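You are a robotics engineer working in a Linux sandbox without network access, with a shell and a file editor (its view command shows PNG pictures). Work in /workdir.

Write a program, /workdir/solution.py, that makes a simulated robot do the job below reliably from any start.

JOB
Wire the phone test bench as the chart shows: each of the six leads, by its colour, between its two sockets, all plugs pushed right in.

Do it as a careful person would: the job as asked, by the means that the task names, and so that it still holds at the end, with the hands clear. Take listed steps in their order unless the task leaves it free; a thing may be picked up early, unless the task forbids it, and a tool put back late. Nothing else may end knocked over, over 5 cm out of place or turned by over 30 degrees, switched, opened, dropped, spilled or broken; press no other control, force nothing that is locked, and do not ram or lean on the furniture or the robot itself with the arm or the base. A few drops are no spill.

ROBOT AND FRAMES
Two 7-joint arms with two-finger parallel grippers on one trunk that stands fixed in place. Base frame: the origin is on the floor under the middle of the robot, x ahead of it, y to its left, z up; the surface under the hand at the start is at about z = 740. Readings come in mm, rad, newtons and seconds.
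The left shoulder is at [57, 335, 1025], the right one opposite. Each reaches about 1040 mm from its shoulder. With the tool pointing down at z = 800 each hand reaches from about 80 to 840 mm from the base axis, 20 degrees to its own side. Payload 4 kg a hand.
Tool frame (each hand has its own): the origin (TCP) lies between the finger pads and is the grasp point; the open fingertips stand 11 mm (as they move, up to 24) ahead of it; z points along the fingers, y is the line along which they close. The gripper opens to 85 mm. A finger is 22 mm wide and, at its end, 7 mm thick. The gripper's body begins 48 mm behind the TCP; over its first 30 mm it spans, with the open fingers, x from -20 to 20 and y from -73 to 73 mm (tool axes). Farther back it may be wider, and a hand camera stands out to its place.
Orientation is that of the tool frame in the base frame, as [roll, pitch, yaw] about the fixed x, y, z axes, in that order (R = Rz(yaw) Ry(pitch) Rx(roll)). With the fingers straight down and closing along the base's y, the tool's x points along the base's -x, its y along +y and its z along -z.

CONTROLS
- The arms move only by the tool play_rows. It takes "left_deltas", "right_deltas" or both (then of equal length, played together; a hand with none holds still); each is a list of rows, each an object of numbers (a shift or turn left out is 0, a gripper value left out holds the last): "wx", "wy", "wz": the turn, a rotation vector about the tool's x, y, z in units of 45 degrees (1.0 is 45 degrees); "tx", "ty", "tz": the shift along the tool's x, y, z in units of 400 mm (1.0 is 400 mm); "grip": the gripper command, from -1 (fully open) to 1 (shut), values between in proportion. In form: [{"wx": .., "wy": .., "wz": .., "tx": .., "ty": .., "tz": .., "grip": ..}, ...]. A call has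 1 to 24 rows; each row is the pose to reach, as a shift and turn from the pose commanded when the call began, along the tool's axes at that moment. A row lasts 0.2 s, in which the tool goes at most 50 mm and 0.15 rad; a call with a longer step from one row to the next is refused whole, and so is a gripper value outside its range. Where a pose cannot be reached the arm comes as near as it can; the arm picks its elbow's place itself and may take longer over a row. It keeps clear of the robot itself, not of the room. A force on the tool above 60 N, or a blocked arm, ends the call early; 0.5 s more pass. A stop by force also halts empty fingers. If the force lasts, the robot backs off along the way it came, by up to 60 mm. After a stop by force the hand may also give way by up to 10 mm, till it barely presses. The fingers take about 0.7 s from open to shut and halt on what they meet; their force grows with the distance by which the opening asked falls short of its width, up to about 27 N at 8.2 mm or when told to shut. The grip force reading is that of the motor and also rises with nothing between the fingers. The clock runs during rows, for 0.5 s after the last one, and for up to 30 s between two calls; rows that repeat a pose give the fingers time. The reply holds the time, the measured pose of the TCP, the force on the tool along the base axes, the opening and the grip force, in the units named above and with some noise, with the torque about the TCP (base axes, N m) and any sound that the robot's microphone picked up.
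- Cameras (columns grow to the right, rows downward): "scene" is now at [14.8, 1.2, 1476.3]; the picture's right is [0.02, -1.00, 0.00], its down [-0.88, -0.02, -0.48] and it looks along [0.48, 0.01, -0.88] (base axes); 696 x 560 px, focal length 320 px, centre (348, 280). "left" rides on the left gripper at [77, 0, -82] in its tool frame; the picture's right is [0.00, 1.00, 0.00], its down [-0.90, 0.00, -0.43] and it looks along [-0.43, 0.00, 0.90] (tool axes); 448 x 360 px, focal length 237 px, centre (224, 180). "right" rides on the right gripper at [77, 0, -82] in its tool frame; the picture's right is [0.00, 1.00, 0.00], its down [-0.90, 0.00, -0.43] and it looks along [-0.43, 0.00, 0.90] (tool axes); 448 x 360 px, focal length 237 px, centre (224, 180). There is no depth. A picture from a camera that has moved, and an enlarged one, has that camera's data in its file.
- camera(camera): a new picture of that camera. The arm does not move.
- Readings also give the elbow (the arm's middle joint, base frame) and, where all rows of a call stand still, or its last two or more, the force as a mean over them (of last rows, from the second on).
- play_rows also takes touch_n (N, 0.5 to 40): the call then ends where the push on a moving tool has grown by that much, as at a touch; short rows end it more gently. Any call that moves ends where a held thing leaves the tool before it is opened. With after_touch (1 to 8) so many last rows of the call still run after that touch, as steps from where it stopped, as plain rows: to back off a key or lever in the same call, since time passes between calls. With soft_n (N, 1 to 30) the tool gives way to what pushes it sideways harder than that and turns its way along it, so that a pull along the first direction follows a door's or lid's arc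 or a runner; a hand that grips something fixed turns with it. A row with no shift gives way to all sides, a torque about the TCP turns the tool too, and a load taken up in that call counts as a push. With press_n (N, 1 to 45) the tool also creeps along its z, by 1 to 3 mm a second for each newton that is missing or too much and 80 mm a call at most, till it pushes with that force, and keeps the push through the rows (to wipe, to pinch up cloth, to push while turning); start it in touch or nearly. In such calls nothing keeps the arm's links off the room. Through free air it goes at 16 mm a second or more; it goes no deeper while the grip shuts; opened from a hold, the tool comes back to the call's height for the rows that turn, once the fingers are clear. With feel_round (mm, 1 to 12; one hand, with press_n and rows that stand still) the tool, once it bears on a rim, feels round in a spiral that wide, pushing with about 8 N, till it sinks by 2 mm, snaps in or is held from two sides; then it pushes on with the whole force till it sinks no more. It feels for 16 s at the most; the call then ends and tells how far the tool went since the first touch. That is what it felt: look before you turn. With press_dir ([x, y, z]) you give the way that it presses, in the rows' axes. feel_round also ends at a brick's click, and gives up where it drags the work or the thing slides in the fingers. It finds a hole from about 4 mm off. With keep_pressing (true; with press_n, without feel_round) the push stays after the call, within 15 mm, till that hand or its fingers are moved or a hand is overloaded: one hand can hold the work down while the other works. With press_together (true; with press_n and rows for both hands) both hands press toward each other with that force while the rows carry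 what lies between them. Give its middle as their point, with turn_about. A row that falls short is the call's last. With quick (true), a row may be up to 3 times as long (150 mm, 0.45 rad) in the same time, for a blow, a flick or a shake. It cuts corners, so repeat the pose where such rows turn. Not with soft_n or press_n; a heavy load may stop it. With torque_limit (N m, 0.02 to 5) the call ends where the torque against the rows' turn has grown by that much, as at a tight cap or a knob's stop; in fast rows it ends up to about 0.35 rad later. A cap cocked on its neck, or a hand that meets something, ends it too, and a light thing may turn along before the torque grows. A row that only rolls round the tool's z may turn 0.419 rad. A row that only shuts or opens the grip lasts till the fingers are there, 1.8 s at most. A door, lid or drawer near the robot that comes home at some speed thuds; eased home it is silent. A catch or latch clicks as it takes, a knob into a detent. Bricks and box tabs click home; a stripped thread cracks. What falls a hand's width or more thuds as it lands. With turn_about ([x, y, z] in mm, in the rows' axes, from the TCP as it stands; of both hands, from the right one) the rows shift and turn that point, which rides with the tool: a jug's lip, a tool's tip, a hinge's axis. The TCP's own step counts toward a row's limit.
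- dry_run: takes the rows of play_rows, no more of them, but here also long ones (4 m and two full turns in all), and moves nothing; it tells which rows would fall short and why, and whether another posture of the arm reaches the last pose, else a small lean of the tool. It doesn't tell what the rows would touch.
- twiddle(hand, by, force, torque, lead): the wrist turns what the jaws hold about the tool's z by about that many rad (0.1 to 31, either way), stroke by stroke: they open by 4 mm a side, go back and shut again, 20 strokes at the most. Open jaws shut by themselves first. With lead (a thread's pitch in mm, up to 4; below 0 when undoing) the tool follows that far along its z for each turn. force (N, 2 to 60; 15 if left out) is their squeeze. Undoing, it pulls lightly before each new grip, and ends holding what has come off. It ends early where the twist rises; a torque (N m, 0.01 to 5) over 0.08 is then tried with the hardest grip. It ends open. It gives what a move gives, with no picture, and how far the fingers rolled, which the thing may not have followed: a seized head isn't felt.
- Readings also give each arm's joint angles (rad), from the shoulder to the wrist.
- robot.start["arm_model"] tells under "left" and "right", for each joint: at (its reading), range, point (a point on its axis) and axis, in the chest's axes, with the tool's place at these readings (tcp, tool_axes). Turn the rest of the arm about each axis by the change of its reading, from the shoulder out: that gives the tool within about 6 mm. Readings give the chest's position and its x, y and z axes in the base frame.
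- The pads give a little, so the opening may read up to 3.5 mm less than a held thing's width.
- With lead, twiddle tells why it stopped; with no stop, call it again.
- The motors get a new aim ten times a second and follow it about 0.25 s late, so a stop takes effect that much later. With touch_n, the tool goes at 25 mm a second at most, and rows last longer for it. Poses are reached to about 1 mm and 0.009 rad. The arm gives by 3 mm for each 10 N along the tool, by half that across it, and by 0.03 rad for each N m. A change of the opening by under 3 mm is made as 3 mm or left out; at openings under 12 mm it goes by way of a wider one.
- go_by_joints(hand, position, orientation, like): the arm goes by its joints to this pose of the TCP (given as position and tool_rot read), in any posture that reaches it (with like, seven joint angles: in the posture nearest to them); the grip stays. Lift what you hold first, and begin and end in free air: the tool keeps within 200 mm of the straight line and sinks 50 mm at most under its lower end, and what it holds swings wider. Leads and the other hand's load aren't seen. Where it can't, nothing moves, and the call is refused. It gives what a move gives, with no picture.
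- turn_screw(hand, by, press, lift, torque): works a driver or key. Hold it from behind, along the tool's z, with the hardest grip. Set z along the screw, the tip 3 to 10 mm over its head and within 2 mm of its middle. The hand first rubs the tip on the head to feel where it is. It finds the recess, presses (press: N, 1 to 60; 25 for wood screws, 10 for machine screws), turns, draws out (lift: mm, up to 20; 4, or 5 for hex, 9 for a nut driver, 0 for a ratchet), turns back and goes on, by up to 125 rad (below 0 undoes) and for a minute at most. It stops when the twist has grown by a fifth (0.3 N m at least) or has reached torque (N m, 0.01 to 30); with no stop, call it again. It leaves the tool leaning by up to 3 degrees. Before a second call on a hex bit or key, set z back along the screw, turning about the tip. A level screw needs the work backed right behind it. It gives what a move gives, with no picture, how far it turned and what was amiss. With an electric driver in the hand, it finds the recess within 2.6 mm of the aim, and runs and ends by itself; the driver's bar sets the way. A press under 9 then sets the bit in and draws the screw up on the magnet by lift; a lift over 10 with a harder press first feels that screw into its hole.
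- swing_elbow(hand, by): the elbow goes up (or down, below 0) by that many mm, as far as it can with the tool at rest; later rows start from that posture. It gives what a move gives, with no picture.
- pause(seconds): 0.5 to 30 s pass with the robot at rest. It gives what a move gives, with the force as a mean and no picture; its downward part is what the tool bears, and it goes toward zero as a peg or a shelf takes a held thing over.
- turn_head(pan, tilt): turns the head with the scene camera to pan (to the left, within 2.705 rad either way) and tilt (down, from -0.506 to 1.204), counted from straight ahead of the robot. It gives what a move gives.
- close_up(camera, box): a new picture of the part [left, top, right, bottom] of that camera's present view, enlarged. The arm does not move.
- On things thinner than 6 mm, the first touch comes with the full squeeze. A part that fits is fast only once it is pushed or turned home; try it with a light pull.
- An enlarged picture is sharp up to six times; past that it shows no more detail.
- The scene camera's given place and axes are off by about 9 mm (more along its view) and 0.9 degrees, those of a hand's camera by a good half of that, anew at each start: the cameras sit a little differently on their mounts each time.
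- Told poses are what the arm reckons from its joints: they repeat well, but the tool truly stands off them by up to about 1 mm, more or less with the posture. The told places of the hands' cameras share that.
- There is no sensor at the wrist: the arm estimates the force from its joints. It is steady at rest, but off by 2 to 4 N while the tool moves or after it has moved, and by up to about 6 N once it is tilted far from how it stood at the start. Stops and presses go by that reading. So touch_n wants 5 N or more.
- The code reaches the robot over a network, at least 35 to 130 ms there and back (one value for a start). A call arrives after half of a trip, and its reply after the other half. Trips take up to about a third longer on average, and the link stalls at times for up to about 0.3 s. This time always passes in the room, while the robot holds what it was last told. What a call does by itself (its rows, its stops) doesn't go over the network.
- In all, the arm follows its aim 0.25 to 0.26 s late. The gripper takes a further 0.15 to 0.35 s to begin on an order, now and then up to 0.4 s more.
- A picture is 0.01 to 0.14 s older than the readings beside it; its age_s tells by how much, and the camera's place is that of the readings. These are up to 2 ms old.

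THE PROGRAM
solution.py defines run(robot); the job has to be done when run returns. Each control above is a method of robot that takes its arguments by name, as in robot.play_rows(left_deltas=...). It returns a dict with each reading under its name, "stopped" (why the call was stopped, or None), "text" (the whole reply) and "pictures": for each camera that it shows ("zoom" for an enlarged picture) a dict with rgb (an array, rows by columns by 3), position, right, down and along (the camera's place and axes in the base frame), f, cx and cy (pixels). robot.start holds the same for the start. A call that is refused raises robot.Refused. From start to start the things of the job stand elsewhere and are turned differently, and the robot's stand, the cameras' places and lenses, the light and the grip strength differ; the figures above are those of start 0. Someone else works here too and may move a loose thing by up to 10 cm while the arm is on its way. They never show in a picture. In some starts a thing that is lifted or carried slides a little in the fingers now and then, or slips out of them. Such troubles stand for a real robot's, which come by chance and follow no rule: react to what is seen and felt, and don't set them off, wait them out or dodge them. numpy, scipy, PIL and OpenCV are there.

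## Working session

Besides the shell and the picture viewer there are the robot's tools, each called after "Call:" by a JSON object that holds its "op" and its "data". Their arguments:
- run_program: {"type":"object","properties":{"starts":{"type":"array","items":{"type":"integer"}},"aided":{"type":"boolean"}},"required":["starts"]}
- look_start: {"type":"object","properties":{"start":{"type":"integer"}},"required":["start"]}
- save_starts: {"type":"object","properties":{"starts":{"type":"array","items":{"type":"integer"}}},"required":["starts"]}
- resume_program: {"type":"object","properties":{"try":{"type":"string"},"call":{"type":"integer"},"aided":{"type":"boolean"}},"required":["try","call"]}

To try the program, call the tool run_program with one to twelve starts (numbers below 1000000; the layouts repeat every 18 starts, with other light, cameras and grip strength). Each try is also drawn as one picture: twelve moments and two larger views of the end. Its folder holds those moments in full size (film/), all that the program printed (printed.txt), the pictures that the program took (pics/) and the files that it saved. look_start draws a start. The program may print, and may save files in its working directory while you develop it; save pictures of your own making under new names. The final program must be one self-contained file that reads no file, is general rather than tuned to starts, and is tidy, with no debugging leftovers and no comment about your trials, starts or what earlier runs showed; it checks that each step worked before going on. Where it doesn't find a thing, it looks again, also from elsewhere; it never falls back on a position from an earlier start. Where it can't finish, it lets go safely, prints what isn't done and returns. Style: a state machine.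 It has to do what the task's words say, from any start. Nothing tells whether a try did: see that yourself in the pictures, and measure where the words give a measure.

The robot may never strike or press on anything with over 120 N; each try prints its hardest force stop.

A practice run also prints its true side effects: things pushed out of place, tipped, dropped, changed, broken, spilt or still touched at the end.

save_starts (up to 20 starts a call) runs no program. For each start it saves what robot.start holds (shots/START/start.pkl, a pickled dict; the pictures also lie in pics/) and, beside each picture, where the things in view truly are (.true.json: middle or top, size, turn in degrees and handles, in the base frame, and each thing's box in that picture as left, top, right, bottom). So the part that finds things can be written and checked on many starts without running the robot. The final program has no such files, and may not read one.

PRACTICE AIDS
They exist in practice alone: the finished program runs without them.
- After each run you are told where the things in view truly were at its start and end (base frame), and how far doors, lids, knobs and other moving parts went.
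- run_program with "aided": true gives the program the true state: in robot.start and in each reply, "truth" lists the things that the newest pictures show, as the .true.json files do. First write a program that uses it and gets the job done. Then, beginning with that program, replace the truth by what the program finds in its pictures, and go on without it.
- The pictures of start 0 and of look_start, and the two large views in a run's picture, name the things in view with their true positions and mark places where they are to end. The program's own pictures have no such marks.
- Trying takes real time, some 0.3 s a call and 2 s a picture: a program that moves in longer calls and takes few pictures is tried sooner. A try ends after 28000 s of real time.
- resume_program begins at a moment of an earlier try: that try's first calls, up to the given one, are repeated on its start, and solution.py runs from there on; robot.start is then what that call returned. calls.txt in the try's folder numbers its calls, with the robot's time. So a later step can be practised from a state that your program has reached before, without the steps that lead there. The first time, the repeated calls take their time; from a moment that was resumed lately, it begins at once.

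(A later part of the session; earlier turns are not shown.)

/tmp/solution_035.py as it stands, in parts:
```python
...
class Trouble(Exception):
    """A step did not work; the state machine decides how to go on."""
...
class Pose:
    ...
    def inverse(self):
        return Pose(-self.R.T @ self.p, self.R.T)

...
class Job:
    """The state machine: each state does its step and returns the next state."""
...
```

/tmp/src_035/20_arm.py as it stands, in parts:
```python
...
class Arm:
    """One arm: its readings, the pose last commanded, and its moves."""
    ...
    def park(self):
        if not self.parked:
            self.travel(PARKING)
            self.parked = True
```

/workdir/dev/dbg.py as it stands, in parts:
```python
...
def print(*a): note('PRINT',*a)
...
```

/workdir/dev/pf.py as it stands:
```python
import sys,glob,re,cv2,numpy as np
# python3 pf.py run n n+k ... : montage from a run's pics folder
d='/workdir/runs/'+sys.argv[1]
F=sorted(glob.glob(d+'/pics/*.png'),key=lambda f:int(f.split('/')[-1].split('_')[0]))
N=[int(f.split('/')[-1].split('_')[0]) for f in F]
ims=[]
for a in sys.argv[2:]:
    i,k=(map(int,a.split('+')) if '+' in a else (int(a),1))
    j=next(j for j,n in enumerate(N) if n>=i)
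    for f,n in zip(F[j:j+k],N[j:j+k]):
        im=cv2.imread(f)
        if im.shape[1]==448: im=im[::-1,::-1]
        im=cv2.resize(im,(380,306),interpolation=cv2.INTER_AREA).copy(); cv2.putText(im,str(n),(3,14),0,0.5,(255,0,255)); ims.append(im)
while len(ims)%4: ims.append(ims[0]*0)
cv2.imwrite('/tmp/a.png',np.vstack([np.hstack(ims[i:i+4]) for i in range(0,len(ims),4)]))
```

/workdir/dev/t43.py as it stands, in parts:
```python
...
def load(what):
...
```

View /tmp/b1.png

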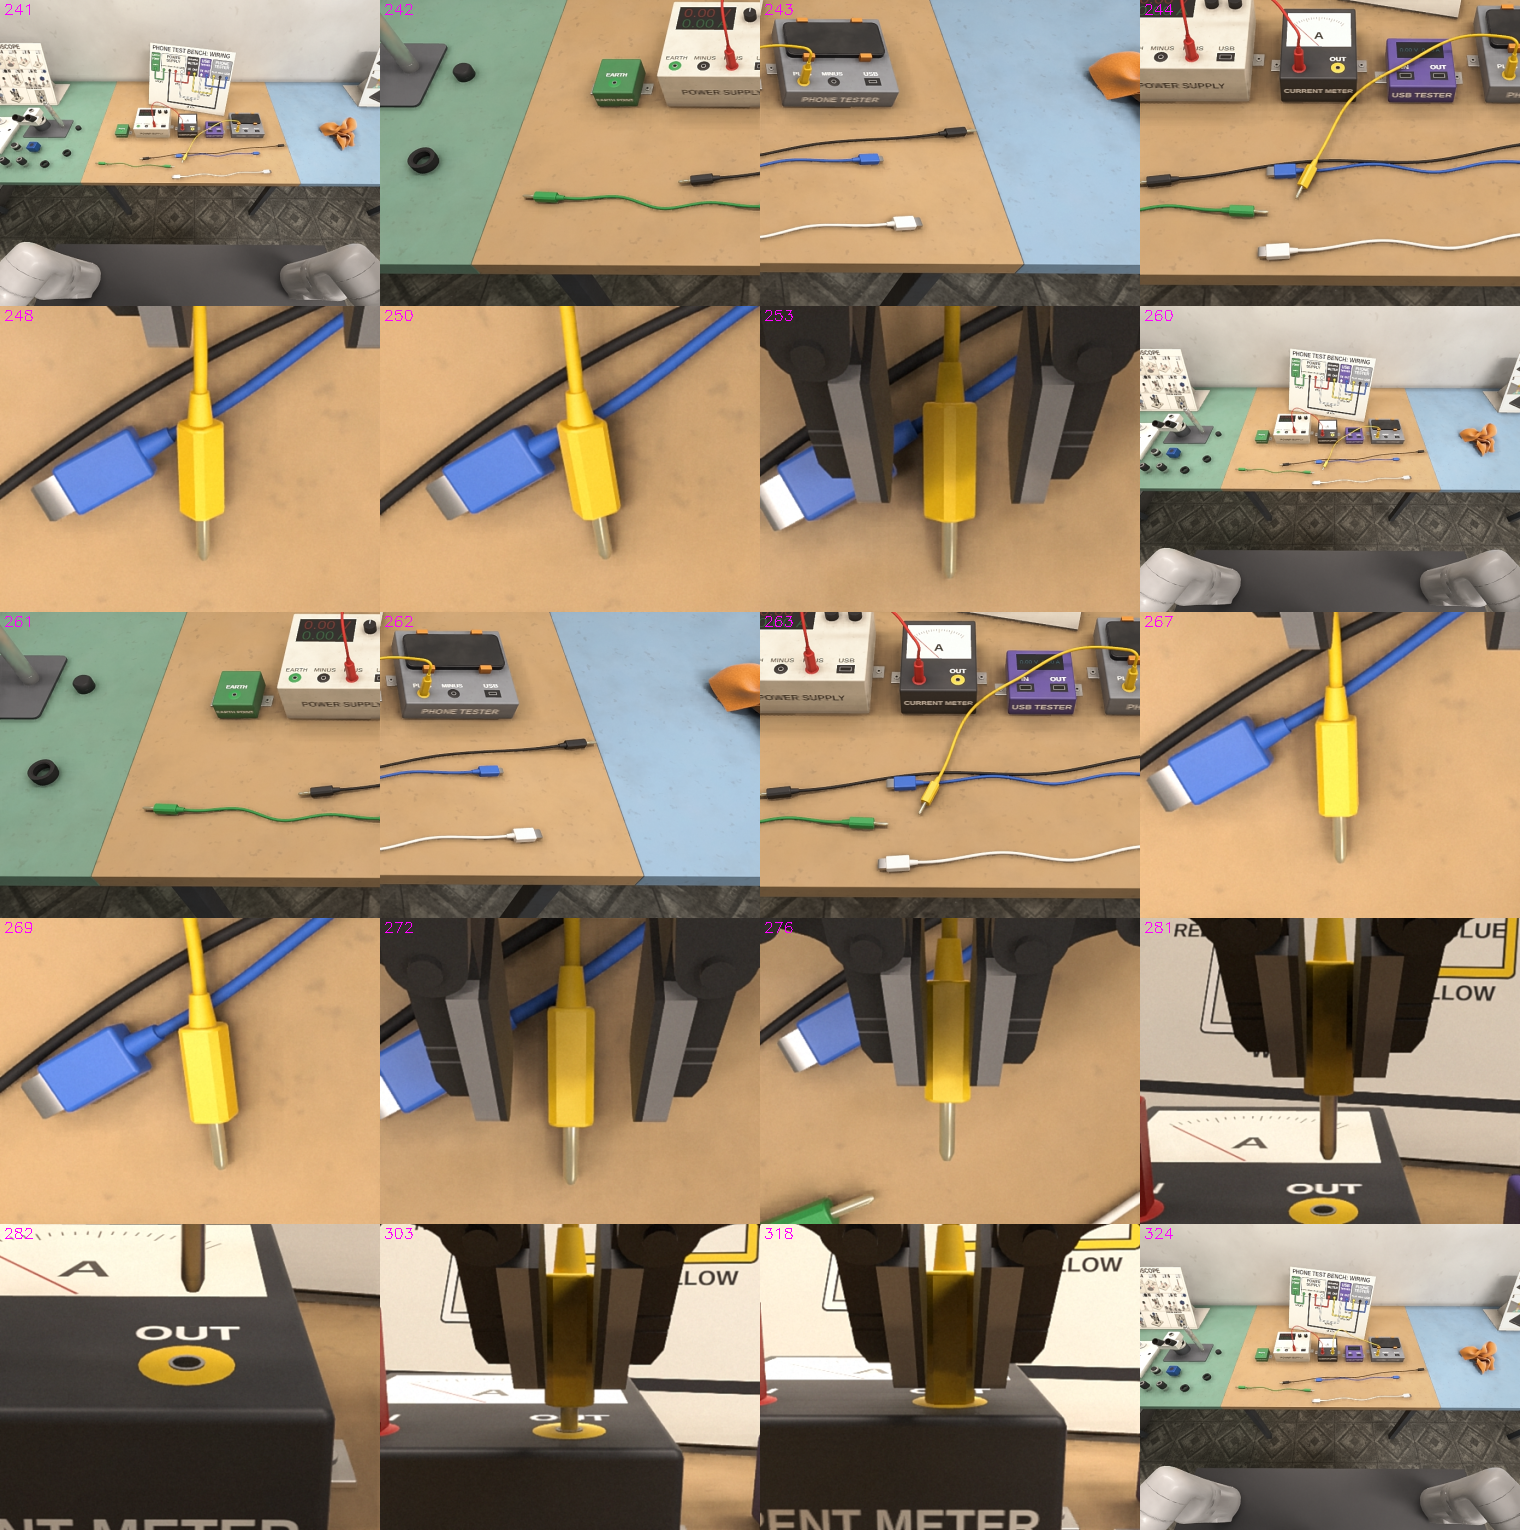

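```bash
cd /workdir/dev; python3 pf.py 036_start156 431+20; cp /tmp/a.png /tmp/b1.png; sed -n 405,490p ../runs/036_start156/calls.txt | awk '{printf "%s:%s:%s ", $1,$2,substr($4,1,2)} END{print ""}'; sed -n 1600,1900p /workdir/solution.py
```

```text
405:685.0:cl 406:689.4:pl 407:693.7:pl 408:695.8:pl 409:695.9:cl 410:696.0:cl 411:696.7:pl 412:698.7:pl 413:700.0:pl 414:701.4:pl 415:702.7:pl 416:704.0:pl 417:705.4:pl 418:706.7:pl 419:708.1:pl 420:709.8:pl 421:710.8:pl 422:712.7:pl 423:714.0:pl 424:715.4:pl 425:716.7:pl 426:718.1:pl 427:719.4:pl 428:720.7:pl 429:722.1:pl 430:723.8:pl 431:724.8:pl 432:726.1:pl 433:729.5:pl 434:732.8:pl 435:735.3:pl 436:736.9:pl 437:741.0:pl 438:742.8:go 439:745.9:go 440:746.0:ca 441:746.0:cl 442:746.2:cl 443:746.3:cl 444:752.2:go 445:754.2:go 446:756.0:pl 447:756.0:cl 448:757.8:pl 449:757.8:cl 450:759.0:pl 451:761.2:pl 452:761.2:cl 453:763.2:pl 454:764.6:pl 455:768.0:pl 456:768.0:cl 457:772.8:pl 458:777.1:pl 459:779.3:pl 460:779.3:cl 461:779.5:cl 462:780.4:pl 463:782.4:pl 464:783.7:pl 465:785.0:pl 466:786.7:pl 467:788.0:pl 468:790.0:pl 469:791.3:pl 470:793.0:pl 471:794.0:pl 472:794.9:pl 473:795.9:pl 474:796.8:pl 475:797.8:pl 476:798.7:pl 477:799.6:pl 478:801.2:pl 479:802.7:pl 480:805.3:pl 481:809.4:pl 482:815.8:go 483:815.8:ca 484:815.9:cl 485:816.0:cl 486:816.1:cl 487:829.9:go 488:831.2:go 489:832.5:pl 490:832.6:cl 
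                self.push(19)
            elif self.fingertip_room() < -0.5:
                raise Trouble(f"the {self.plug.colour} plug has slid back between the fingers")
            if not self.home:
                self.wiggle(degrees, depth)
                self.push(limit)

    def gap_seen(self, sight):
        """How high over its seat the plug is seen: infinite if it is not found, None if the socket is bare."""
        home, kind = Pose(self.bench.place(self.socket), self.seat.R), self.plug.kind
        fits = [fit_plug([sight], kind, home + gap * Z, (2, 0.3, 0.3, 5, 0.5, 0.5), (2, 1.2, 0.8, 0.8), self.roll)
                for gap in (0, 3, 6)]
        pose, score = fits[np.argmax([score + 0.05 * (i == 0) for i, (_, score) in enumerate(fits)])]
        bare = socket_response(sight.picture, home.p, kind, 1.2, 0.2).max()
        if score > 0.35 * bare:
            return pose.p[2] - home.p[2]
        return None if bare > 0.7 else np.inf

    def way_out(self):
        """The stations by which the open fingers leave the standing plug."""
        return [self.let_go_at - 25 * unit(self.let_go_at.R[:, 2] * (1, 1, 0)) + 5 * Z, self.transfer.carry[-1]]

    def let_go(self):
        """Open the fingers and draw the hand back from the socket, out from among the cords."""
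        arm = self.arm
        self.seat = Pose(np.r_[(arm.pose @ self.held).p[:2], self.seat.p[2]], self.seat.R)
        self.held = self.as_gripped()
        self.let_go_at = self.tool_for(0)
        arm.set_gap(self.width + 12)
        arm.play(arm.rows_through(self.way_out(), 8, 0.1), touch_n=9)
        arm.withdraw()

    # ---- taking a standing plug again

    def regrip(self):
        """Go back to the plug by the way the hand left it, and shut the fingers on it."""
        arm, stations = self.arm, self.way_out()[::-1] + [self.let_go_at]
        starts = [stations[0] + shift for shift in (-90 * stations[0].R[:, 2], (-50, 0, 70), (-30, 0, 120))]
        if not any(arm.reach(start, *stations) for start in starts):
            raise Trouble(f"the {arm.name} arm cannot get back to {self.socket}")
        arm.set_gap(self.width + 12)
        arm.move(*stations, stride=8, rest=2, touch_n=9)
        self.unloaded, arm.snapped = arm.force, False
        arm.set_gap(0)
        self.let_go_at = None

    def pull_out(self):
        self.arm.move(self.way_back[-1], stride=2.5, rest=2)
        self.check_hold()
        self.arm.move(self.transfer.carry[-1], stride=8, rest=0, touch_n=SNAG)


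# ---------------------------------------------------------------------- the job

# Leads that lie close to the instruments come first, while no plugs stand in the hand's way.
RANKS = {"red": 0.0, "yellow": 0.2, "white": 0.4, "blue": 0.6, "green": 0.8, "black": 3.0}
LAST = "earth point"   # begun here, the short earth lead leaves its other plug close to the supply
PATIENCE = 20   # how many setbacks and false starts a lead is given
HEAD_POSES = ((0.0, 0.95), (0.15, 0.8), (-0.15, 1.1))


class Job:
    """The state machine: each state does its step and returns the next state."""

    def __init__(self, robot):
        self.robot, self.room, self.cameras = robot, Room(), Cameras(robot)
        self.arms = [Arm(robot, name, self.room, self.cameras) for name in ("left", "right")]
        self.arms[0].other, self.arms[1].other = self.arms[1], self.arms[0]
        self.bench = self.table = self.planner = None
        self.plugged = {}            # socket: the Handling that put its plug in
        self.tries = Counter()       # socket: how often in a row a plug has been brought to it
        self.doubts = Counter()      # socket: how often in a row its plug has not looked home
        self.felt_home = set()       # sockets whose plugs were doubted, and pushed again
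        self.plugs = {}              # colour: the lead's loose plugs, as last seen
        self.covered = {}            # colour: how many other leads lie across that one
        self.colour = self.handling = None
        self.setbacks = Counter()
        self.false_starts = Counter()   # how often a first plug had to come out of a socket again
        self.awkward = []            # where plugs lay that gave trouble

    def run(self, state):
        while state:
            try:
                state = state()
            except Exception as trouble:   # a failed step, a refused call or a picture that makes no sense
                print(trouble)
                self.setbacks[self.colour] += 1
                state = self.recover if self.setbacks[self.colour] < PATIENCE + 3 else None
        self.finish()

    def sockets_of(self, colour, plugged):
        return [name for name in CHART[colour].sockets if (name in self.plugged) == plugged]

    def park(self):
        for arm in self.arms:
            arm.park()

    # ---- finding things and deciding

    def survey(self):
        """Find the bench, and calibrate the three cameras on its sockets."""
        self.park()
        pan, tilt = HEAD_POSES[self.setbacks[None] % len(HEAD_POSES)]
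        self.robot.turn_head(pan=pan, tilt=tilt)
        self.bench = Bench(self.cameras)
        self.bench.survey_from_head()
        self.room.furnish(self.bench.origin, self.plugged)
        for arm in self.arms:
            self.bench.survey_from_hand(arm)
            arm.park()
        self.table = Table(self.cameras, self.bench)
        self.planner = Planner(self.arms, self.room, self.bench, self.table)
        return self.inspect

    def inspect(self):
        """See how the leads lie now, and choose the next one: a begun one, or else one that lies on top."""
        self.park()
        self.handling = None
        self.room.furnish(self.bench.origin, self.plugged)
        waiting = [colour for colour, lead in CHART.items() if self.sockets_of(colour, False)
                   and self.setbacks[colour] + sum(self.false_starts[name] for name in lead.sockets) < PATIENCE]
        if not waiting:
            return self.verify
        self.table.look()
        self.plugs = {colour: self.table.loose_plugs(colour, self.plugged) for colour in waiting}
        cords = {colour: self.table.trace(colour, [plug.pose.at(-2, 0, 0) for plug in plugs])
                 for colour, plugs in self.plugs.items() if len(plugs) == 2}
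        self.covered = {colour: sum(self.table.lies_on(other, colour, cords) for other in set(cords) - {colour})
                        if colour in cords else 0 for colour in waiting}
        self.colour = min(waiting, key=lambda colour: RANKS[colour] + 4 * self.covered[colour]
                          + self.setbacks[colour] ** 0.5 - 14 * len(self.sockets_of(colour, True)))
        return self.choose if self.plugs[self.colour] else self.search

    def search(self):
        """Look for the lead's plugs with the hands' cameras, one half of the table each."""
        for arm in self.arms:
            eye, axes = self.bench.origin + (-150, 220 * arm.side, 420), turn(Y, 5) @ DOWN @ arm.mount.R
            views = [Pose(eye, turn(Z, yaw) @ axes) @ arm.mount.inverse() for yaw in (0, 30, -30)]
            if not self.plugs[self.colour] and any(arm.reach(view) for view in views):
                self.table.look(arm.name)
                self.plugs[self.colour] = self.table.loose_plugs(self.colour, self.plugged)
                arm.park()
        self.table.look()
        return self.choose

    def choose(self):
        """Choose a plug and its socket.  Where no plug can be taken, the lead has to be moved."""
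        plugs, sockets = self.plugs[self.colour], self.sockets_of(self.colour, False)
        best, least = None, np.inf
        for plug, socket in product(plugs, sockets):
            troubles = sum(np.linalg.norm(plug.pose.p - place) < 25 for place in self.awkward)
            transfer = self.planner.best(plug, socket) if troubles < 2 and plug.kind == SOCKETS[socket].kind else None
            if transfer:
                crossed = any((other.pose.p[1] - plug.pose.p[1]) * (SOCKETS[name].y - SOCKETS[socket].y) < 0
                              for other in plugs for name in sockets)
                cost = transfer.cost + 3 * crossed + 2 * (troubles + self.false_starts[socket] + (socket == LAST))
                if cost < least:
                    best, least = transfer, cost
        if best is None:
            self.awkward.clear()
            return self.tug if len(sockets) == 2 else self.unplug
        self.handling = Handling(best, self.planner)
        self.plugs[self.colour] = [plug for plug in plugs if plug is not best.plug]
        return self.pick

    # ---- one plug

    def pick(self):
        """Measure the plug from close by and grip it, from another posture if that is needed."""
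        handling = self.handling
        handling.arm.travel(handling.transfer.posture)
        handling.measure()
        transfer = self.planner.best(handling.plug, handling.socket, handling.arm)
        if transfer is None:
            handling.arm.park()
            transfer = self.planner.best(handling.plug, handling.socket)
            if transfer is None:
                self.awkward.append(handling.plug.pose.p)
                raise Trouble(f"the {self.colour} plug lies awkwardly")
            handling = self.handling = Handling(transfer, self.planner)
            handling.arm.travel(transfer.posture)
        handling.grip(transfer)
        return self.carry

    def carry(self):
        """Bring the plug to its socket.  A first plug must leave the other one free, and where it can be taken."""
        handling = self.handling
        other = OTHER_END[handling.socket]
        handy = other in self.plugged or not self.covered[self.colour] and any(
            self.planner.stays_handy(free, other, handling.cord_starts()) for free in self.plugs[self.colour])
        handling.carry()
        return self.insert if handy else self.lay_out

    def lay_out(self):
        socket = self.handling.socket
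        side = sum(plug.pose.p[1] - self.bench.place(socket)[1] for plug in self.plugs[self.colour])
        self.handling.lay_out(self.planner.laying_spots(socket, side))
        return self.insert

    def insert(self):
        """Plug in.  A cord close by the socket is stepped over or pushed aside, by turns."""
        handling, socket = self.handling, self.handling.socket
        self.tries[socket] += 1
        low, high = sorted(SOCKETS[name].y for name in CHART[self.colour].sockets)
        if OTHER_END[socket] in self.plugged and any(low < spanned.y < high and spanned.kind == "banana"
                                                     for name, spanned in SOCKETS.items() if name not in self.plugged):
            handling.arch_cord()
        clutter = self.table.clutter(self.colour, Pose(handling.seat.p, np.eye(3)), (-20, 8), 10)
        may_trap_cord = handling.plug.kind == "banana" and clutter > 20
        if may_trap_cord == self.tries[socket] % 2:
            handling.step_over()
        handling.line_up()
        handling.feel_rim()
        handling.find_hole()
        handling.push_home()
        if handling.proud and (handling.arm.snapped or handling.springy) and self.tries[socket] % 3:
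            handling.pull_out()
            return self.insert
        if not handling.arm.snapped or handling.proud and self.tries[socket] < 6:
            raise Trouble(f"the {self.colour} plug does not go home in {socket}")
        del self.tries[socket]
        self.felt_home.clear()
        self.awkward.clear()
        return self.release

    def release(self):
        self.plugged[self.handling.socket] = self.handling
        del self.doubts[self.handling.socket]
        self.handling.let_go()
        return self.inspect

    # ---- putting things right

    def tug(self):
        """Pinch the cord of a lead whose plugs cannot be taken, and draw it to the open table."""
        self.setbacks[self.colour] += 1
        for pose in self.planner.pinches(self.colour, self.plugs[self.colour])[:16]:
            arm = self.arms[int(pose.p[1] < 0)]
            arm.other.park()
            behind = pose.p[0] - self.bench.origin[0]
            goal = pose + X * (-170 - behind if behind > -120 else 60)
            stations = [pose, pose + 30 * Z, goal + 30 * Z, goal + 3 * Z]
            if arm.reach(pose + 150 * Z) and arm.can_follow([pose + 80 * Z] + stations, 4 + OPENING):
                arm.move(pose + 15 * Z, stride=15, gap=4 + OPENING, rest=2)
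                arm.play(arm.rows_through([pose], 3, 0.1) + [pose], touch_n=7)
                arm.set_gap(0)
                if arm.gap < 0.8:
                    raise Trouble(f"the fingers missed the {self.colour} cord")
                arm.move(*stations[1:], stride=8, touch_n=SNAG)
                arm.set_gap(4 + OPENING)
                arm.withdraw()
                return self.inspect
        raise Trouble(f"the {self.colour} lead cannot be taken anywhere")

    def take_again(self, socket):
        self.colour, self.handling = COLOUR_OF[socket], self.plugged[socket]
        self.handling.regrip()
        del self.plugged[socket]
        self.room.furnish(self.bench.origin, self.plugged)
        self.handling.check_hold()

    def unplug(self):
        """Take a lead's first plug out again to lay out the other one; every third time, begin the lead anew."""
        socket = self.sockets_of(self.colour, True)[0]
        self.take_again(socket)
        self.handling.pull_out()
        self.false_starts[socket] += 1
        return self.recover if self.plugs[self.colour] and self.false_starts[socket] % 3 == 0 else self.lay_out

    def verify(self):
        """Look at every plug once more.  One that does not look home is gripped and pushed again."""
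        whole = self.cameras.whole("scene")
        for socket, handling in list(self.plugged.items()):
            if socket in self.felt_home or self.doubts[socket] == 3:
                continue
            picture = self.cameras.enlarge("scene", whole, cube_round(self.bench.place(socket) + 15 * Z, 30))
            gap = handling.gap_seen(Sight(picture, COLOUR_OF[socket], self.cameras.gain["scene"]))
            if gap is None:
                del self.plugged[socket]
                return self.inspect
            if gap > 2.5:
                self.doubts[socket] += 1
                self.take_again(socket)
                handling.push(19)
                if handling.proud and self.setbacks[self.colour] < PATIENCE / 2:
                    self.setbacks[self.colour] += 3
                    handling.pull_out()
                    return self.insert
                self.felt_home.add(socket)
                return self.release
            del self.doubts[socket]
        return None

    def recover(self):
        """Put down what is held, open the fingers and get the hands out from among the cords."""
        handling = self.handling
        if handling and handling.let_go_at is None:
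            self.awkward.append(handling.plug.pose.p)
            handling.put_back()
        self.handling = None
        for arm in self.arms:
```

View /tmp/b1.png

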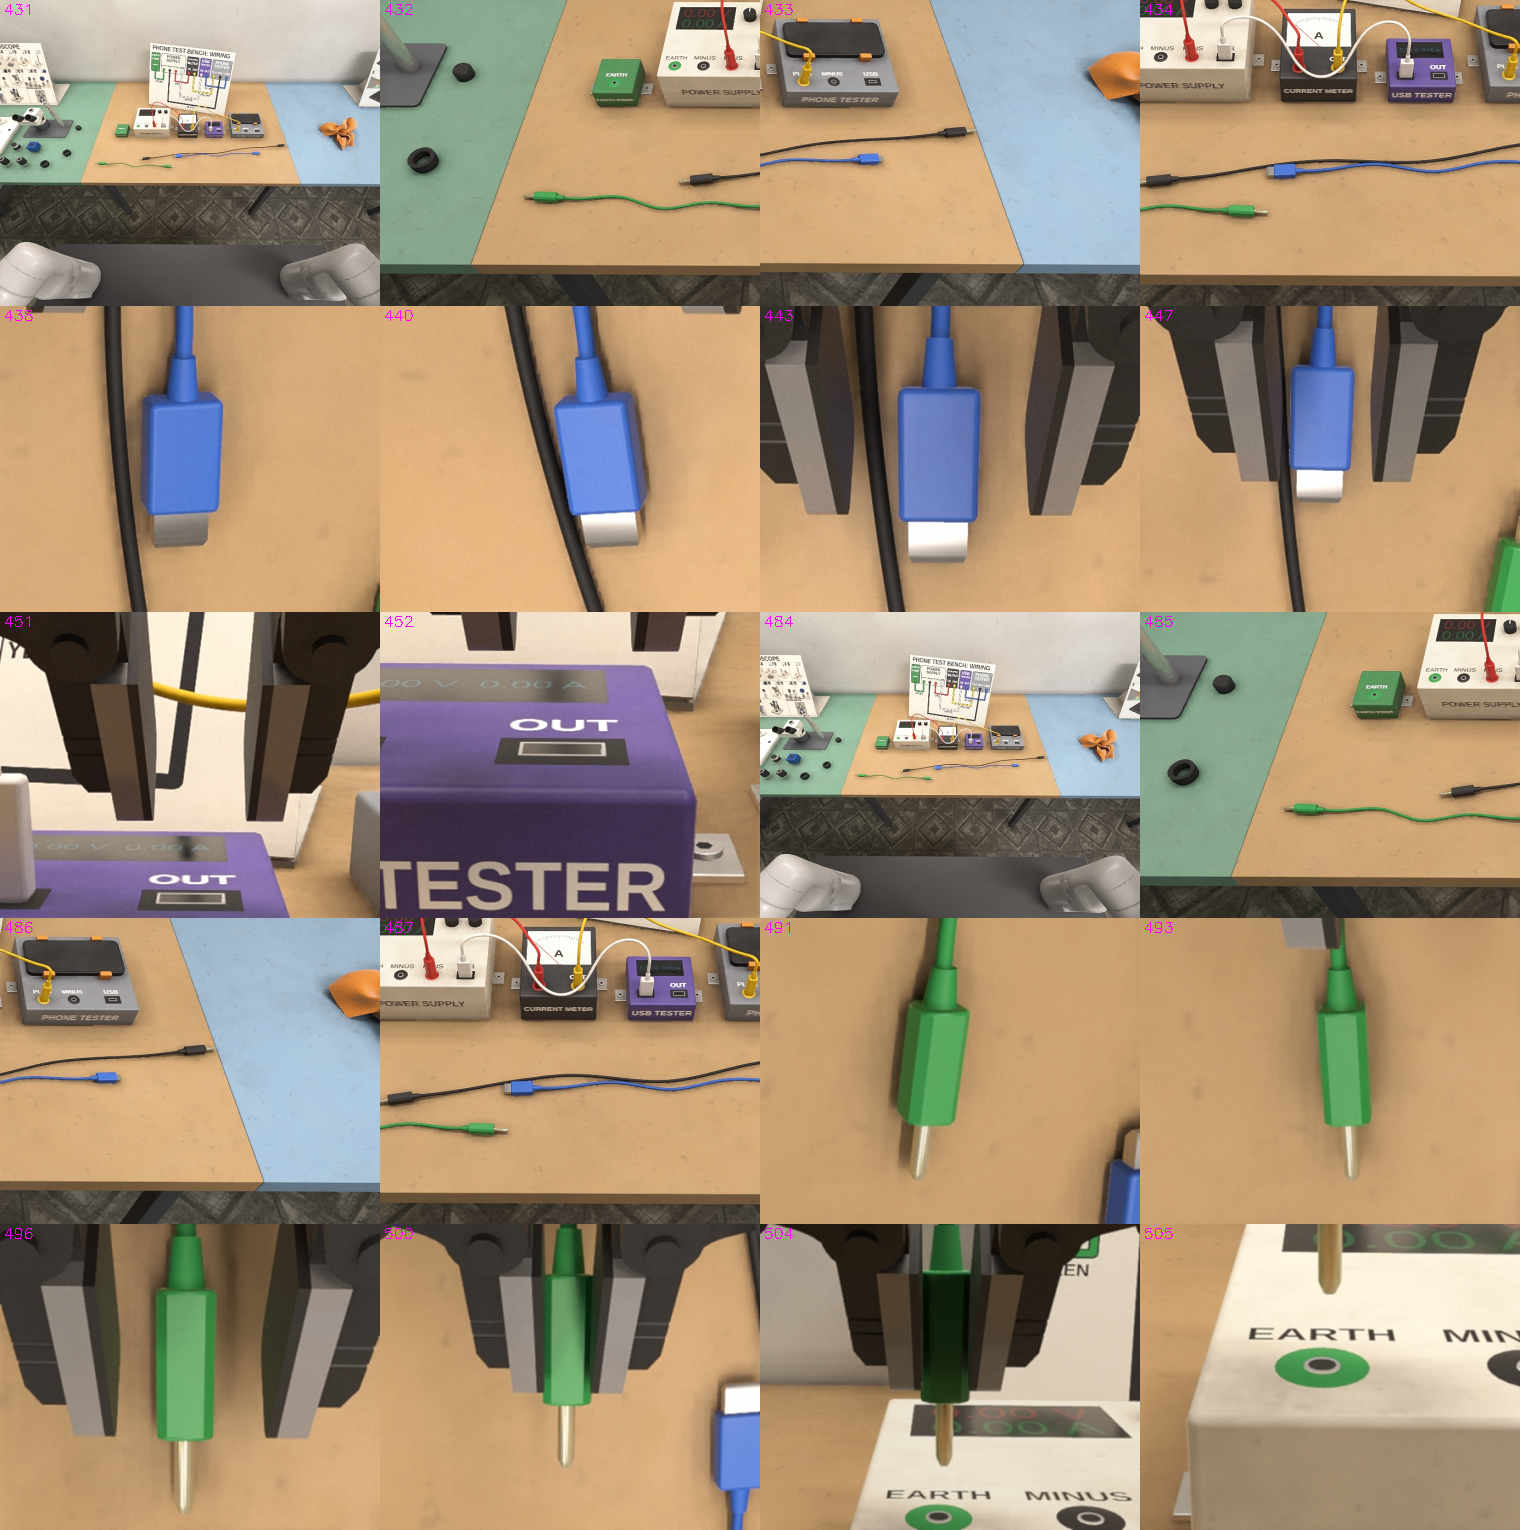

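```bash
cd /workdir; cmp solution.py /tmp/solution_035.py && cat > solution.py <<'E'
def run(robot):
    print(robot.start.get("stopped"))
    print(robot.start["text"][:1500])
    for side in ("left", "right"):
        print(side, robot.start[side + "_finger_gap"], robot.start[side + "_finger_force"], robot.start[side + "_position"])
    r = robot.pause(seconds=1)
    for side in ("left", "right"):
        print(side, r[side + "_finger_gap"], r[side + "_finger_force"], r[side + "_position"], r[side + "_wrist_force"])
E
```

```text
(no output)
```

Call:
{"op": "resume_program", "data": {"try": "036_start156", "call": 403}}

```text
start 156: the program ran to its end; ended at 680 s after 1 calls; force stops 0; side effects: tb blue lead a is still touched; tb black lead is still touched; picture: runs/037_start156/film.png
truly, at the start (base frame, mm): black lead middle [559.0, -112.0, 742.0]; black plug middle [518.0, 204.0, 745.0], turned 8.0 degrees; black plug middle [595.0, -430.0, 745.0], turned -173.0 degrees; green lead middle [485.0, 247.0, 743.0]; green plug middle [491.0, 396.0, 745.0], turned -3.0 degrees; green plug middle [477.0, 97.0, 745.0], turned 177.0 degrees; white lead middle [440.0, -134.0, 742.0]; white plug middle [426.0, 58.0, 744.0], turned 4.0 degrees; white plug middle [452.0, -326.0, 744.0], turned -176.0 degrees; red lead middle [563.0, 279.0, 743.0]; red plug middle [564.0, 439.0, 745.0], turned -1.0 degrees; red plug middle [560.0, 120.0, 745.0], turned 179.0 degrees; blue lead middle [543.0, -123.0, 742.0]; blue plug middle [533.0, 53.0, 744.0], turned 3.0 degrees; blue plug middle [549.0, -299.0, 744.0], turned -177.0 degrees; yellow lead middle [592.0, 65.0, 742.0]
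truly, at the end (base frame, mm): black lead middle [559.0, -112.0, 742.0]; black plug middle [518.0, 204.0, 745.0], turned 13.0 degrees; black plug middle [595.0, -430.0, 745.0], turned -173.0 degrees; green lead middle [485.0, 247.0, 743.0]; green plug middle [491.0, 396.0, 745.0], turned -3.0 degrees; green plug middle [477.0, 97.0, 745.0], turned 177.0 degrees; white lead middle [663.0, 4.0, 841.0]; white plug middle [660.0, 128.0, 817.0], turned 90.0 degrees; red lead middle [686.0, 115.0, 873.0]; red plug middle [660.0, 169.0, 819.0], turned 40.0 degrees; red plug middle [660.0, 39.0, 797.0], turned 90.0 degrees; blue lead middle [542.0, -119.0, 742.0]; blue plug middle [533.0, 58.0, 745.0], turned 9.0 degrees; blue plug middle [549.0, -295.0, 744.0], turned -175.0 degrees; yellow lead middle [704.0, -104.0, 836.0]; yellow plug middle [660.0, -9.0, 797.0], turned 90.0 degrees
None
clock: 678.8
left_position: [383.9, 587.1, 1095.2]
left_tool_rot: [3.136, 0.004, -0.794]
left_wrist_force: [-0.5, -1.6, 0.5]
left_mean force: [-0.4, -1.65, 0.43]
left_wrist_torque: [0.2, 0.06, -0.07]
left_finger_gap: 27.5
left_finger_force: 0.1
left_joint angles: [-1.052, 0.288, -0.525, 1.401, 0.145, 1.496, 1.326]
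left_elbow: [111.9, 434.1, 1428.9]
right_position: [533.7, 38.2, 766.4]
right_tool_rot: [-3.131, -0.787, 1.632]
right_wrist_force: [-0.2, -2.0, 2.3]
right_mean force: [-0.57, -2.12, 1.02]
right_wrist_torque: [0.27, -0.1, -0.13]
right_finger_gap: 16.3
right_finger_force: 43.1
right_joint angles: [-0.293, 1.419, -1.192, 1.588, 0.819, 0.529, 0.817]
right_elbow: [455.0, -459.1, 1094.1]
right joints allow a turn about the tool's z of: [5.411, -2.443]
chest position: [-0.1, 0.2, 1024.9]
chest axes: [[1.0, 0.0, 0.0001], [0.0, 1.0, 0.0], [-0.0001, 0.0, 1.0]]
head pan, tilt: [0.0, 0.948]
left 27.5 0.1 [383.9, 587.1, 1095.2]
right 16.3 43.1 [533.7, 38.2, 766.4]
left 27.5 0.1 [384.0, 587.1, 1095.2] [-0.4, -1.7, 0.5]
right 16.3 42.9 [533.8, 38.3, 766.4] [-0.1, -1.9, 2.3]
```

```bash
cp /tmp/solution_035.py /workdir/solution.py; cd /workdir/dev; cat build.sh; ls src; diff -r src /tmp/src_035 && echo srcsame; grep -n "set_gap\|finger_force\|\.holding" src/*.py
```

```text
#!/bin/bash
cd /workdir/dev
if [ "$1" = final ]; then cat src/*.py | grep -v '#DBG' > ../solution.py; else cat src/*.py dbg.py $1 > ../solution.py; fi
python3 -m py_compile ../solution.py && echo built
10_base.py
20_arm.py
30_bench.py
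40_plugs.py
45_table.py
50_plan.py
55_hand.py
60_job.py
srcsame
src/20_arm.py:181:    def set_gap(self, gap):
src/55_hand.py:128:        arm.set_gap(0)
src/55_hand.py:155:        if not self.holding:
src/55_hand.py:206:        while len(self.way_back) > 1 and self.holding:
src/55_hand.py:208:        if self.holding:
src/55_hand.py:387:        arm.set_gap(arm.gap + 6)
src/55_hand.py:390:        arm.set_gap(0)
src/55_hand.py:431:        arm.set_gap(self.width + 12)
src/55_hand.py:443:        arm.set_gap(self.width + 12)
src/55_hand.py:446:        arm.set_gap(0)
src/60_job.py:206:                arm.set_gap(0)
src/60_job.py:211:                arm.set_gap(4 + OPENING)
src/60_job.py:266:                arm.set_gap(max(arm.gap, 26))
src/60_job.py:275:                    arm.set_gap(30)
```

```bash
cd /workdir; cmp solution.py /tmp/solution_035.py && echo "solution.py is the validated build"; cd dev; cat dbg.py | head -90; sed -n 10,60p src/20_arm.py >/dev/null; sed -n 172,186p src/20_arm.py; sed -n 108,160p src/55_hand.py; sed -n 255,300p src/60_job.py
```

```text
solution.py is the validated build


# ---- development only
import pickle as _pickle, time as _time, traceback as _tb
np.set_printoptions(precision=2, suppress=True, linewidth=200)
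class Logged:
    def __init__(s, robot):
        s._r = robot; s.start = robot.start; s.Refused = robot.Refused; s.log = []; s.clock = 0; s.t0=_time.time()
    def __getattr__(s, name):
        f = getattr(s._r, name)
        def call(**k):
            try: r = f(**k)
            except s.Refused as e:
                s.log.append((name, k, 'REFUSED ' + str(e))); print('   refused', name, e); raise
            s.clock = r.get('clock', s.clock)
            rr = dict(r)
            if 'pictures' in rr:
                rr['pictures'] = {c: dict(p, rgb=cv2.imencode('.png', np.asarray(p['rgb']))[1]) for c, p in rr['pictures'].items()}
            s.log.append((name, k, rr))
            if name=='camera' and k.get('camera')=='scene' and r.get('truth'):
                try:
                    T=r['truth']; T=T['things'] if isinstance(T,dict) else T
                    note('  standing',len(s.log),[(t['name'][:3],round(t['centre'][1]),t['centre'][2],t.get('foot_top_z')) for t in sorted(T,key=lambda t:-t['centre'][1]) if 'plug' in t['name'] and t['centre'][2]>775])
                except Exception as e: note('  standing?',e,str(r['truth'])[:300])
            if r.get('stopped'): print('   stopped', len(s.log), name, r['stopped'])
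            return r
        return call
    def save(s, **extra):
        _pickle.dump(dict(start=s.start, log=s.log, **extra), open('log.pkl', 'wb'))
import builtins as _b
_logf = open('notes.txt', 'w')
def note(*a): _b.print(*a, file=_logf); _logf.flush()
def rel(a,b):
    d=a.inverse()@b; return np.r_[d.p,np.degrees(rotation_vector(d.R))]
def print(*a): note('PRINT',*a)
def run(robot):
    robot=Logged(robot); job=None
    try:
        job=Job(robot); job.run(job.survey); note('END',len(job.plugged),robot.clock,round(_time.time()-robot.t0),'cpu',round(_time.process_time()))
    except Exception: note(_tb.format_exc())
    finally:
        robot.save(origin=job.bench.origin,error=job.cameras.error,yaw=job.bench.yaw,offsets=job.bench.offsets,gain=job.cameras.gain)
        stop = self.play(self.rows_through(stations, stride, swing) + [stations[-1]] * rest, gap, **options)
        if stop or np.linalg.norm(self.pose.p - stations[-1].p) > 8:
            self.aim = self.pose
            raise Trouble(f"the {self.name} arm did not arrive: {stop or 'out of reach'}")

    def press(self, pose):
        """Aim at a pose just past a contact; the arm's own give makes the force."""
        self.play(self.rows_through([pose], 1.5, 0.03) + [pose] * 2)

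    def set_gap(self, gap):
        self.play([self.aim], gap)

    def look(self, points):
        """A close-up of the points from the hand's camera, and the tool's pose in it."""
        camera = self.pose @ self.mount
            self.arm.cameras.gain[self.arm.name] = TABLE_PAINT / np.median(colours, axis=0)

    # ---- taking and carrying

    def grip(self, transfer):
        """Come down on the plug and shut the fingers on it."""
        arm, grasp = self.arm, transfer.grasp
        self.transfer, self.seat = transfer, transfer.seat
        arm.move(grasp + Z * HOVER, grasp + Z * 16, stride=20, gap=self.width + OPENING, rest=2)
        sight = self.sight([self.plug.pose.at(-12, 0, 0)], 24)[0]
        level = upright_frame(self.plug)[0]
        roll = heading_of((level.R.T @ self.plug.pose.R)[1:, 1])
        pose, score = fit_plug([sight], self.plug.kind, level, (3, 3, 0.5, 3, 1, 4), (3, 2, 1, 0.6), roll)
        shift = (pose.at(-12, 0, 0) - level.at(-12, 0, 0)) * (1, 1, 0)
        if score < 0.35:
            raise Trouble("the plug has moved")
        grasp = grasp + shift
        stop = arm.play(arm.rows_through([grasp + Z * 8, grasp], 3, 0.05) + [grasp], touch_n=7)
        if stop and arm.pose.p[2] > grasp.p[2] + 4.5:
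            raise Trouble("something is in the fingers' way")
        arm.set_gap(0)
        pose = arm.pose.inverse() @ pose
        self.held = Pose(pose.p * (1, 0, 1), axes_from(pose.R[:, 0] * (1, 0, 1), X))
        self.roll = 90 * (self.width != self.shape.width) + 45 * (self.plug.kind == "banana" and arm.gap > 12)
        width = self.width if self.plug.kind == "banana" else self.settle((roll - self.roll + 90) % 180 - 90)
        if not -2.0 < arm.gap - width < (2.8 if self.plug.kind == "banana" else 1.4):
            raise Trouble(f"the fingers stand {arm.gap} mm apart on a plug of {self.width} mm")
        self.way_back = [grasp + 2 * Z]
        note('  grip', transfer.lean, round(transfer.cost, 1), arm.gap, shift, round(score, 2), stop, self.held.p, 'roll', round(roll), round(self.askew))  #DBG

    def settle(self, askew):
        """Tell from the fingers' gap how much of its roll a flat plug has kept; returns its width so rolled."""
        rolls, depth = np.radians(np.linspace(0, askew, 21)), self.shape.width + self.shape.height - self.width
        widths = self.width * np.cos(rolls) + depth * np.abs(np.sin(rolls))
        best = np.argmin(((widths + 0.1 - self.arm.gap) / 0.25) ** 2 + ((rolls - rolls[-1]) / 0.2) ** 2)
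        change = np.degrees(rolls[best]) * (self.arm.gap > self.width + 0.7) - self.askew
        self.roll, self.askew = self.roll + change, self.askew + change
        self.seat = self.seat @ Pose(np.zeros(3), turn(X, -change))
        return widths[best]

    @property
    def holding(self):
        return bool(self.way_back) and self.let_go_at is None and self.arm.gap > self.width - 3

    def check_hold(self):
        """See where the plug sits in the fingers now; sideways only while its tip is in view."""
        arm, kind, pin = self.arm, self.plug.kind, self.shape.pin
        if not self.holding:
            raise Trouble(f"the {self.plug.colour} plug slipped out of the fingers")
        self.settle(self.askew)
        sight, tool = self.sight((arm.pose @ self.held).at([(pin + 4, 0, 0), (-self.shape.length, 0, 0)]), 9)
        along, sideways = self.held.R[:, 0], self.held.R[:, 1]
        tip_in_view = np.linalg.norm((tool @ self.held).p - self.seat.p) > pin + 5
        return None

    def recover(self):
        """Put down what is held, open the fingers and get the hands out from among the cords."""
        handling = self.handling
        if handling and handling.let_go_at is None:
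            self.awkward.append(handling.plug.pose.p)
            handling.put_back()
        self.handling = None
        for arm in self.arms:
            if not arm.parked:
                arm.set_gap(max(arm.gap, 26))
                arm.withdraw()
        return self.inspect if self.planner else self.survey

    def finish(self):
        """Leave the hands open and clear, and say what is not done."""
        for arm in self.arms:
            try:
                if not arm.parked:
                    arm.set_gap(30)
                    arm.withdraw()
                    arm.park()
            except (Trouble, self.robot.Refused) as trouble:
                print(trouble)
        undone = [f"{COLOUR_OF[name]} lead in {name}" for name in SOCKETS
                  if name not in self.plugged or self.doubts[name]]
        print("Not done: " + "; ".join(undone) if undone else "All twelve plugs are in.")


def run(robot):
    job = Job(robot)
    job.run(job.survey)
```

```bash
cd /workdir/runs; ls -d 03[2-4]* | head -40 | tr '\n' ' '; echo; f=$(ls -d 034_start* | head -1); grep -n -i -m12 "grip\|gap" $f/printed.txt | cut -c1-220; echo; grep -h -i "stop" 02*/printed.txt 03*/printed.txt | sed 's/[-0-9.]\+/N/g' | cut -c1-150 | sort | uniq -c | sort -rn | head -20
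```

```text
032_start107 032_start115 033_start115 033_start118 033_start119 033_start120 033_start88 033_start93 034_start121 034_start122 034_start123 034_start124 034_start125 034_start126 034_start127 034_start128 034_start129 034_start130 034_start131 034_start132 

      4 the left arm did not arrive: stopped in row N (left hand): the held thing left the tool; the commanded pose is now the measured one
      2 the right arm did not arrive: stopped in row N (right hand): the held thing left the tool; the commanded pose is now the measured one
```

```bash
cd /workdir/dev; cat > t70.py <<'E'
import pickle,glob,numpy as np,sys
from multiprocessing import Pool
def one(f):
    try: L=pickle.load(open(f,'rb'))['log']
    except Exception as e: return f,[],[],[]
    shut={'left':False,'right':False}; forces=[]; events=[]; low=[]
    for i,(name,k,r) in enumerate(L):
        if isinstance(r,str): continue
        if name=='play_rows':
            side='left' if 'left_deltas' in k else 'right'
            rows=k[side+'_deltas']
            g=[x['grip'] for x in rows if 'grip' in x]
            if g: shut[side]=g[-1]>0.99
            st=r.get('stopped')
            if st and ('force' in st or (g and shut[side])):
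                events.append((i+1,'SHUT' if g and shut[side] else 'move',st[:110],r[side+'_finger_gap'],r[side+'_finger_force']))
            if shut[side] and r[side+'_finger_gap']>4:
                forces.append(r[side+'_finger_force'])
                if r[side+'_finger_force']<20: low.append((i+1,bool(g),r[side+'_finger_gap'],r[side+'_finger_force']))
    return f,forces,events,low
fs=sorted(glob.glob('../runs/0[23]*/log.pkl'))
print(len(fs))
with Pool(4) as p:
    allf=[]
    for f,F,E,low in p.imap(one,fs):
        allf+=F
        if E or low: print(f.split('/')[2],E,low[:4],len(low))
print(len(allf),np.percentile(allf,[0,0.01,0.1,1,50,100]))
E
time python3 t70.py | cut -c1-420 | tail -40
```

```text
127
020_start35 [(772, 'move', 'stopped in row 7 (right hand): the force on the tool changed by as much as was asked; the commanded pose now l', 25.6, 0.0)] [] 0
021_start41 [(341, 'SHUT', 'stopped in row 1 (right hand): the held thing left the tool; the commanded pose is now the measured one', 0.0, 36.3)] [] 0
022_start44 [(394, 'move', 'stopped in row 7 (right hand): the force on the tool changed by as much as was asked; the commanded pose now l', 27.9, 0.0)] [] 0
023_start48 [(282, 'move', 'stopped in row 10 (right hand): the force on the tool changed by as much as was asked; the commanded pose now ', 10.9, 43.2)] [] 0
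023_start54 [(198, 'move', 'stopped in row 7 (right hand): the force on the tool changed by as much as was asked; the commanded pose now l', 25.1, 0.1)] [] 0
025_start57 [(585, 'move', 'stopped in row 10 (left hand): the force on the tool changed by as much as was asked; the commanded pose now l', 10.8, 33.9)] [] 0
025_start66 [(204, 'move', 'stopped in row 7 (right hand): the force on the tool changed by as much as was asked; the commanded pose now l', 25.6, 0.1)] [] 0
025_start68 [] [(579, False, 10.8, 0.0)] 1
026_start75 [(142, 'move', 'stopped in row 10 (right hand): the force on the tool changed by as much as was asked; the commanded pose now ', 10.8, 25.5)] [] 0
026_start76 [(241, 'move', 'stopped in row 7 (right hand): the force on the tool changed by as much as was asked; the commanded pose now l', 25.6, 0.0), (259, 'move', 'stopped in row 6 (right hand): the force on the tool changed by as much as was asked; the commanded pose now l', 25.6, 0.0), (320, 'move', 'stopped in row 6 (right hand): the force on the tool changed by as much as was asked; the commanded pose now l',
026_start80 [(262, 'move', 'stopped in row 7 (right hand): the force on the tool changed by as much as was asked; the commanded pose now l', 30.4, 0.1)] [] 0
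027_start68 [(306, 'move', 'stopped in row 7 (right hand): the force on the tool changed by as much as was asked; the commanded pose now l', 23.2, 0.1), (328, 'move', 'stopped in row 7 (right hand): the force on the tool changed by as much as was asked; the commanded pose now l', 23.2, 0.8)] [] 0
027_start72 [(199, 'move', 'stopped in row 7 (right hand): the force on the tool changed by as much as was asked; the commanded pose now l', 25.5, 0.1)] [] 0
028_start67 [(641, 'move', 'stopped in row 10 (left hand): the force on the tool changed by as much as was asked; the commanded pose now l', 10.8, 27.8)] [] 0
029_start84 [(210, 'move', 'stopped in row 7 (right hand): the force on the tool changed by as much as was asked; the commanded pose now l', 25.8, 0.1)] [] 0
029_start88 [(583, 'move', 'stopped in row 10 (left hand): the force on the tool changed by as much as was asked; the commanded pose now l', 10.9, 28.5)] [] 0
029_start90 [(208, 'move', 'stopped in row 7 (right hand): the force on the tool changed by as much as was asked; the commanded pose now l', 24.8, 0.0)] [] 0
030_start94 [(204, 'move', 'stopped in row 7 (right hand): the force on the tool changed by as much as was asked; the commanded pose now l', 26.0, 0.1), (222, 'move', 'stopped in row 7 (right hand): the force on the tool changed by as much as was asked; the commanded pose now l', 26.0, 0.0), (284, 'move', 'stopped in row 6 (right hand): the force on the tool changed by as much as was asked; the commanded pose now l',
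030_start96 [(294, 'move', 'stopped in row 7 (right hand): the force on the tool changed by as much as was asked; the commanded pose now l', 22.9, 0.1), (312, 'move', 'stopped in row 7 (right hand): the force on the tool changed by as much as was asked; the commanded pose now l', 22.9, 0.2)] [] 0
030_start98 [(396, 'move', 'stopped in row 7 (right hand): the force on the tool changed by as much as was asked; the commanded pose now l', 28.1, 0.1)] [] 0
034_start123 [(236, 'move', 'stopped in row 7 (right hand): the force on the tool changed by as much as was asked; the commanded pose now l', 24.8, 0.0), (254, 'move', 'stopped in row 7 (right hand): the force on the tool changed by as much as was asked; the commanded pose now l', 24.8, 0.2)] [] 0
034_start126 [(203, 'move', 'stopped in row 7 (right hand): the force on the tool changed by as much as was asked; the commanded pose now l', 25.5, 0.1)] [] 0
45169 [ 0.  22.  22.3 22.8 29.  45.6]
real	0m8.467s
user	0m7.790s
sys	0m3.506s
```

```bash
cd /workdir/dev; python3 - <<'E'
import pickle
L=pickle.load(open('../runs/025_start68/log.pkl','rb'))['log']
for i in range(572,586):
    name,k,r=L[i]
    side='left' if 'left_deltas' in k else 'right'
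    if name=='play_rows':
        rows=k[side+'_deltas']
        print(i+1,name,side,len(rows),rows[-1].get('grip'),{a:b for a,b in k.items() if 'deltas' not in a},r['clock'],r[side+'_position'],r[side+'_finger_gap'],r[side+'_finger_force'],r['stopped'],r.get('heard'))
    else: print(i+1,name)
E
grep -n "PRINT" ../runs/025_start68/notes.txt
```

```text
573 close_up
574 play_rows left 7 None {'touch_n': 7} 1072.1 [420.9, 446.2, 769.9] 26.0 0.0 None None
575 play_rows left 1 1.0 {} 1073.3 [420.9, 446.2, 770.0] 11.2 24.6 None None
576 play_rows left 7 None {'touch_n': 14.0} 1076.4 [421.2, 446.0, 819.6] 11.2 24.7 None None
577 close_up
578 play_rows left 8 None {'touch_n': 14.0} 1078.8 [434.4, 427.1, 827.8] 11.2 25.1 None None
579 play_rows left 10 None {'touch_n': 14.0} 1081.7 [464.8, 407.0, 828.4] 10.8 0.0 None None
580 play_rows left 6 None {'touch_n': 14.0} 1083.8 [491.1, 394.0, 828.8] 6.1 23.3 None None
581 play_rows left 1 0.388235294117647 {} 1085.1 [491.9, 393.9, 828.7] 26.0 0.2 None None
582 play_rows left 18 None {'touch_n': 9} 1089.3 [433.6, 420.7, 892.2] 26.0 0.0 None None
583 go_by_joints
584 go_by_joints
585 camera
586 close_up
193:PRINT the white plug does not snap into tester in
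297:PRINT the green plug slipped out of the fingers
394:PRINT    stopped 785 play_rows stopped in row 13 (right hand): the held thing left the tool; the commanded pose is now the measured one
395:PRINT the right arm did not arrive: stopped in row 13 (right hand): the held thing left the tool; the commanded pose is now the measured one
429:PRINT All twelve plugs are in.
```

```bash
cd /workdir/dev; python3 - <<'E'
import re
p='src/20_arm.py'; s=open(p).read()
old='''    @property
    def force(self):
'''
new='''    @property
    def squeezing(self):
        return self.reading[self.name + "_finger_force"] > 8

    @property
    def force(self):
'''
assert s.count(old)==1; open(p,'w').write(s.replace(old,new))
p='src/55_hand.py'; s=open(p).read()
old='''        arm.set_gap(0)
        pose = arm.pose.inverse() @ pose
'''
new='''        arm.set_gap(0)
        if not arm.squeezing:
            raise Trouble(f"the fingers halted short of the {self.plug.colour} plug")
        pose = arm.pose.inverse() @ pose
'''
assert s.count(old)==1; s=s.replace(old,new)
old='''        return bool(self.way_back) and self.let_go_at is None and self.arm.gap > self.width - 3
'''
new='''        return bool(self.way_back) and self.let_go_at is None and self.arm.squeezing and self.arm.gap > self.width - 3
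'''
assert s.count(old)==1; s=s.replace(old,new); open(p,'w').write(s)
E
cat > inj.py <<'E'

# development only: the first shutting of the fingers stops short; the try ends after one lead
import builtins
print = builtins.print
_set_gap, _inspect, _once = Arm.set_gap, Job.inspect, []
def set_gap(self, gap):
    if gap == 0 and not _once:
        _once.append(1); _set_gap(self, 13.0); print('injected', self.gap, self.reading[self.name + '_finger_force']); return
    _set_gap(self, gap)
def inspect(self):
    if len(self.plugged) == 2:
        self.park(); print('one lead in', list(self.plugged)); return None
    return _inspect(self)
Arm.set_gap, Job.inspect = set_gap, inspect
E
./build.sh final && python3 lint.py; diff /tmp/solution_035.py ../solution.py; cp ../solution.py /tmp/solution_039.py; ./build.sh inj.py
```

```text
built
once __add__
once __matmul__
once __sub__
attrs never read set()
358a359,362
>     def squeezing(self):
>         return self.reading[self.name + "_finger_force"] > 8
> 
>     @property
1341a1346,1347
>         if not arm.squeezing:
>             raise Trouble(f"the fingers halted short of the {self.plug.colour} plug")
1362c1368
<         return bool(self.way_back) and self.let_go_at is None and self.arm.gap > self.width - 3
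---
>         return bool(self.way_back) and self.let_go_at is None and self.arm.squeezing and self.arm.gap > self.width - 3
built
```

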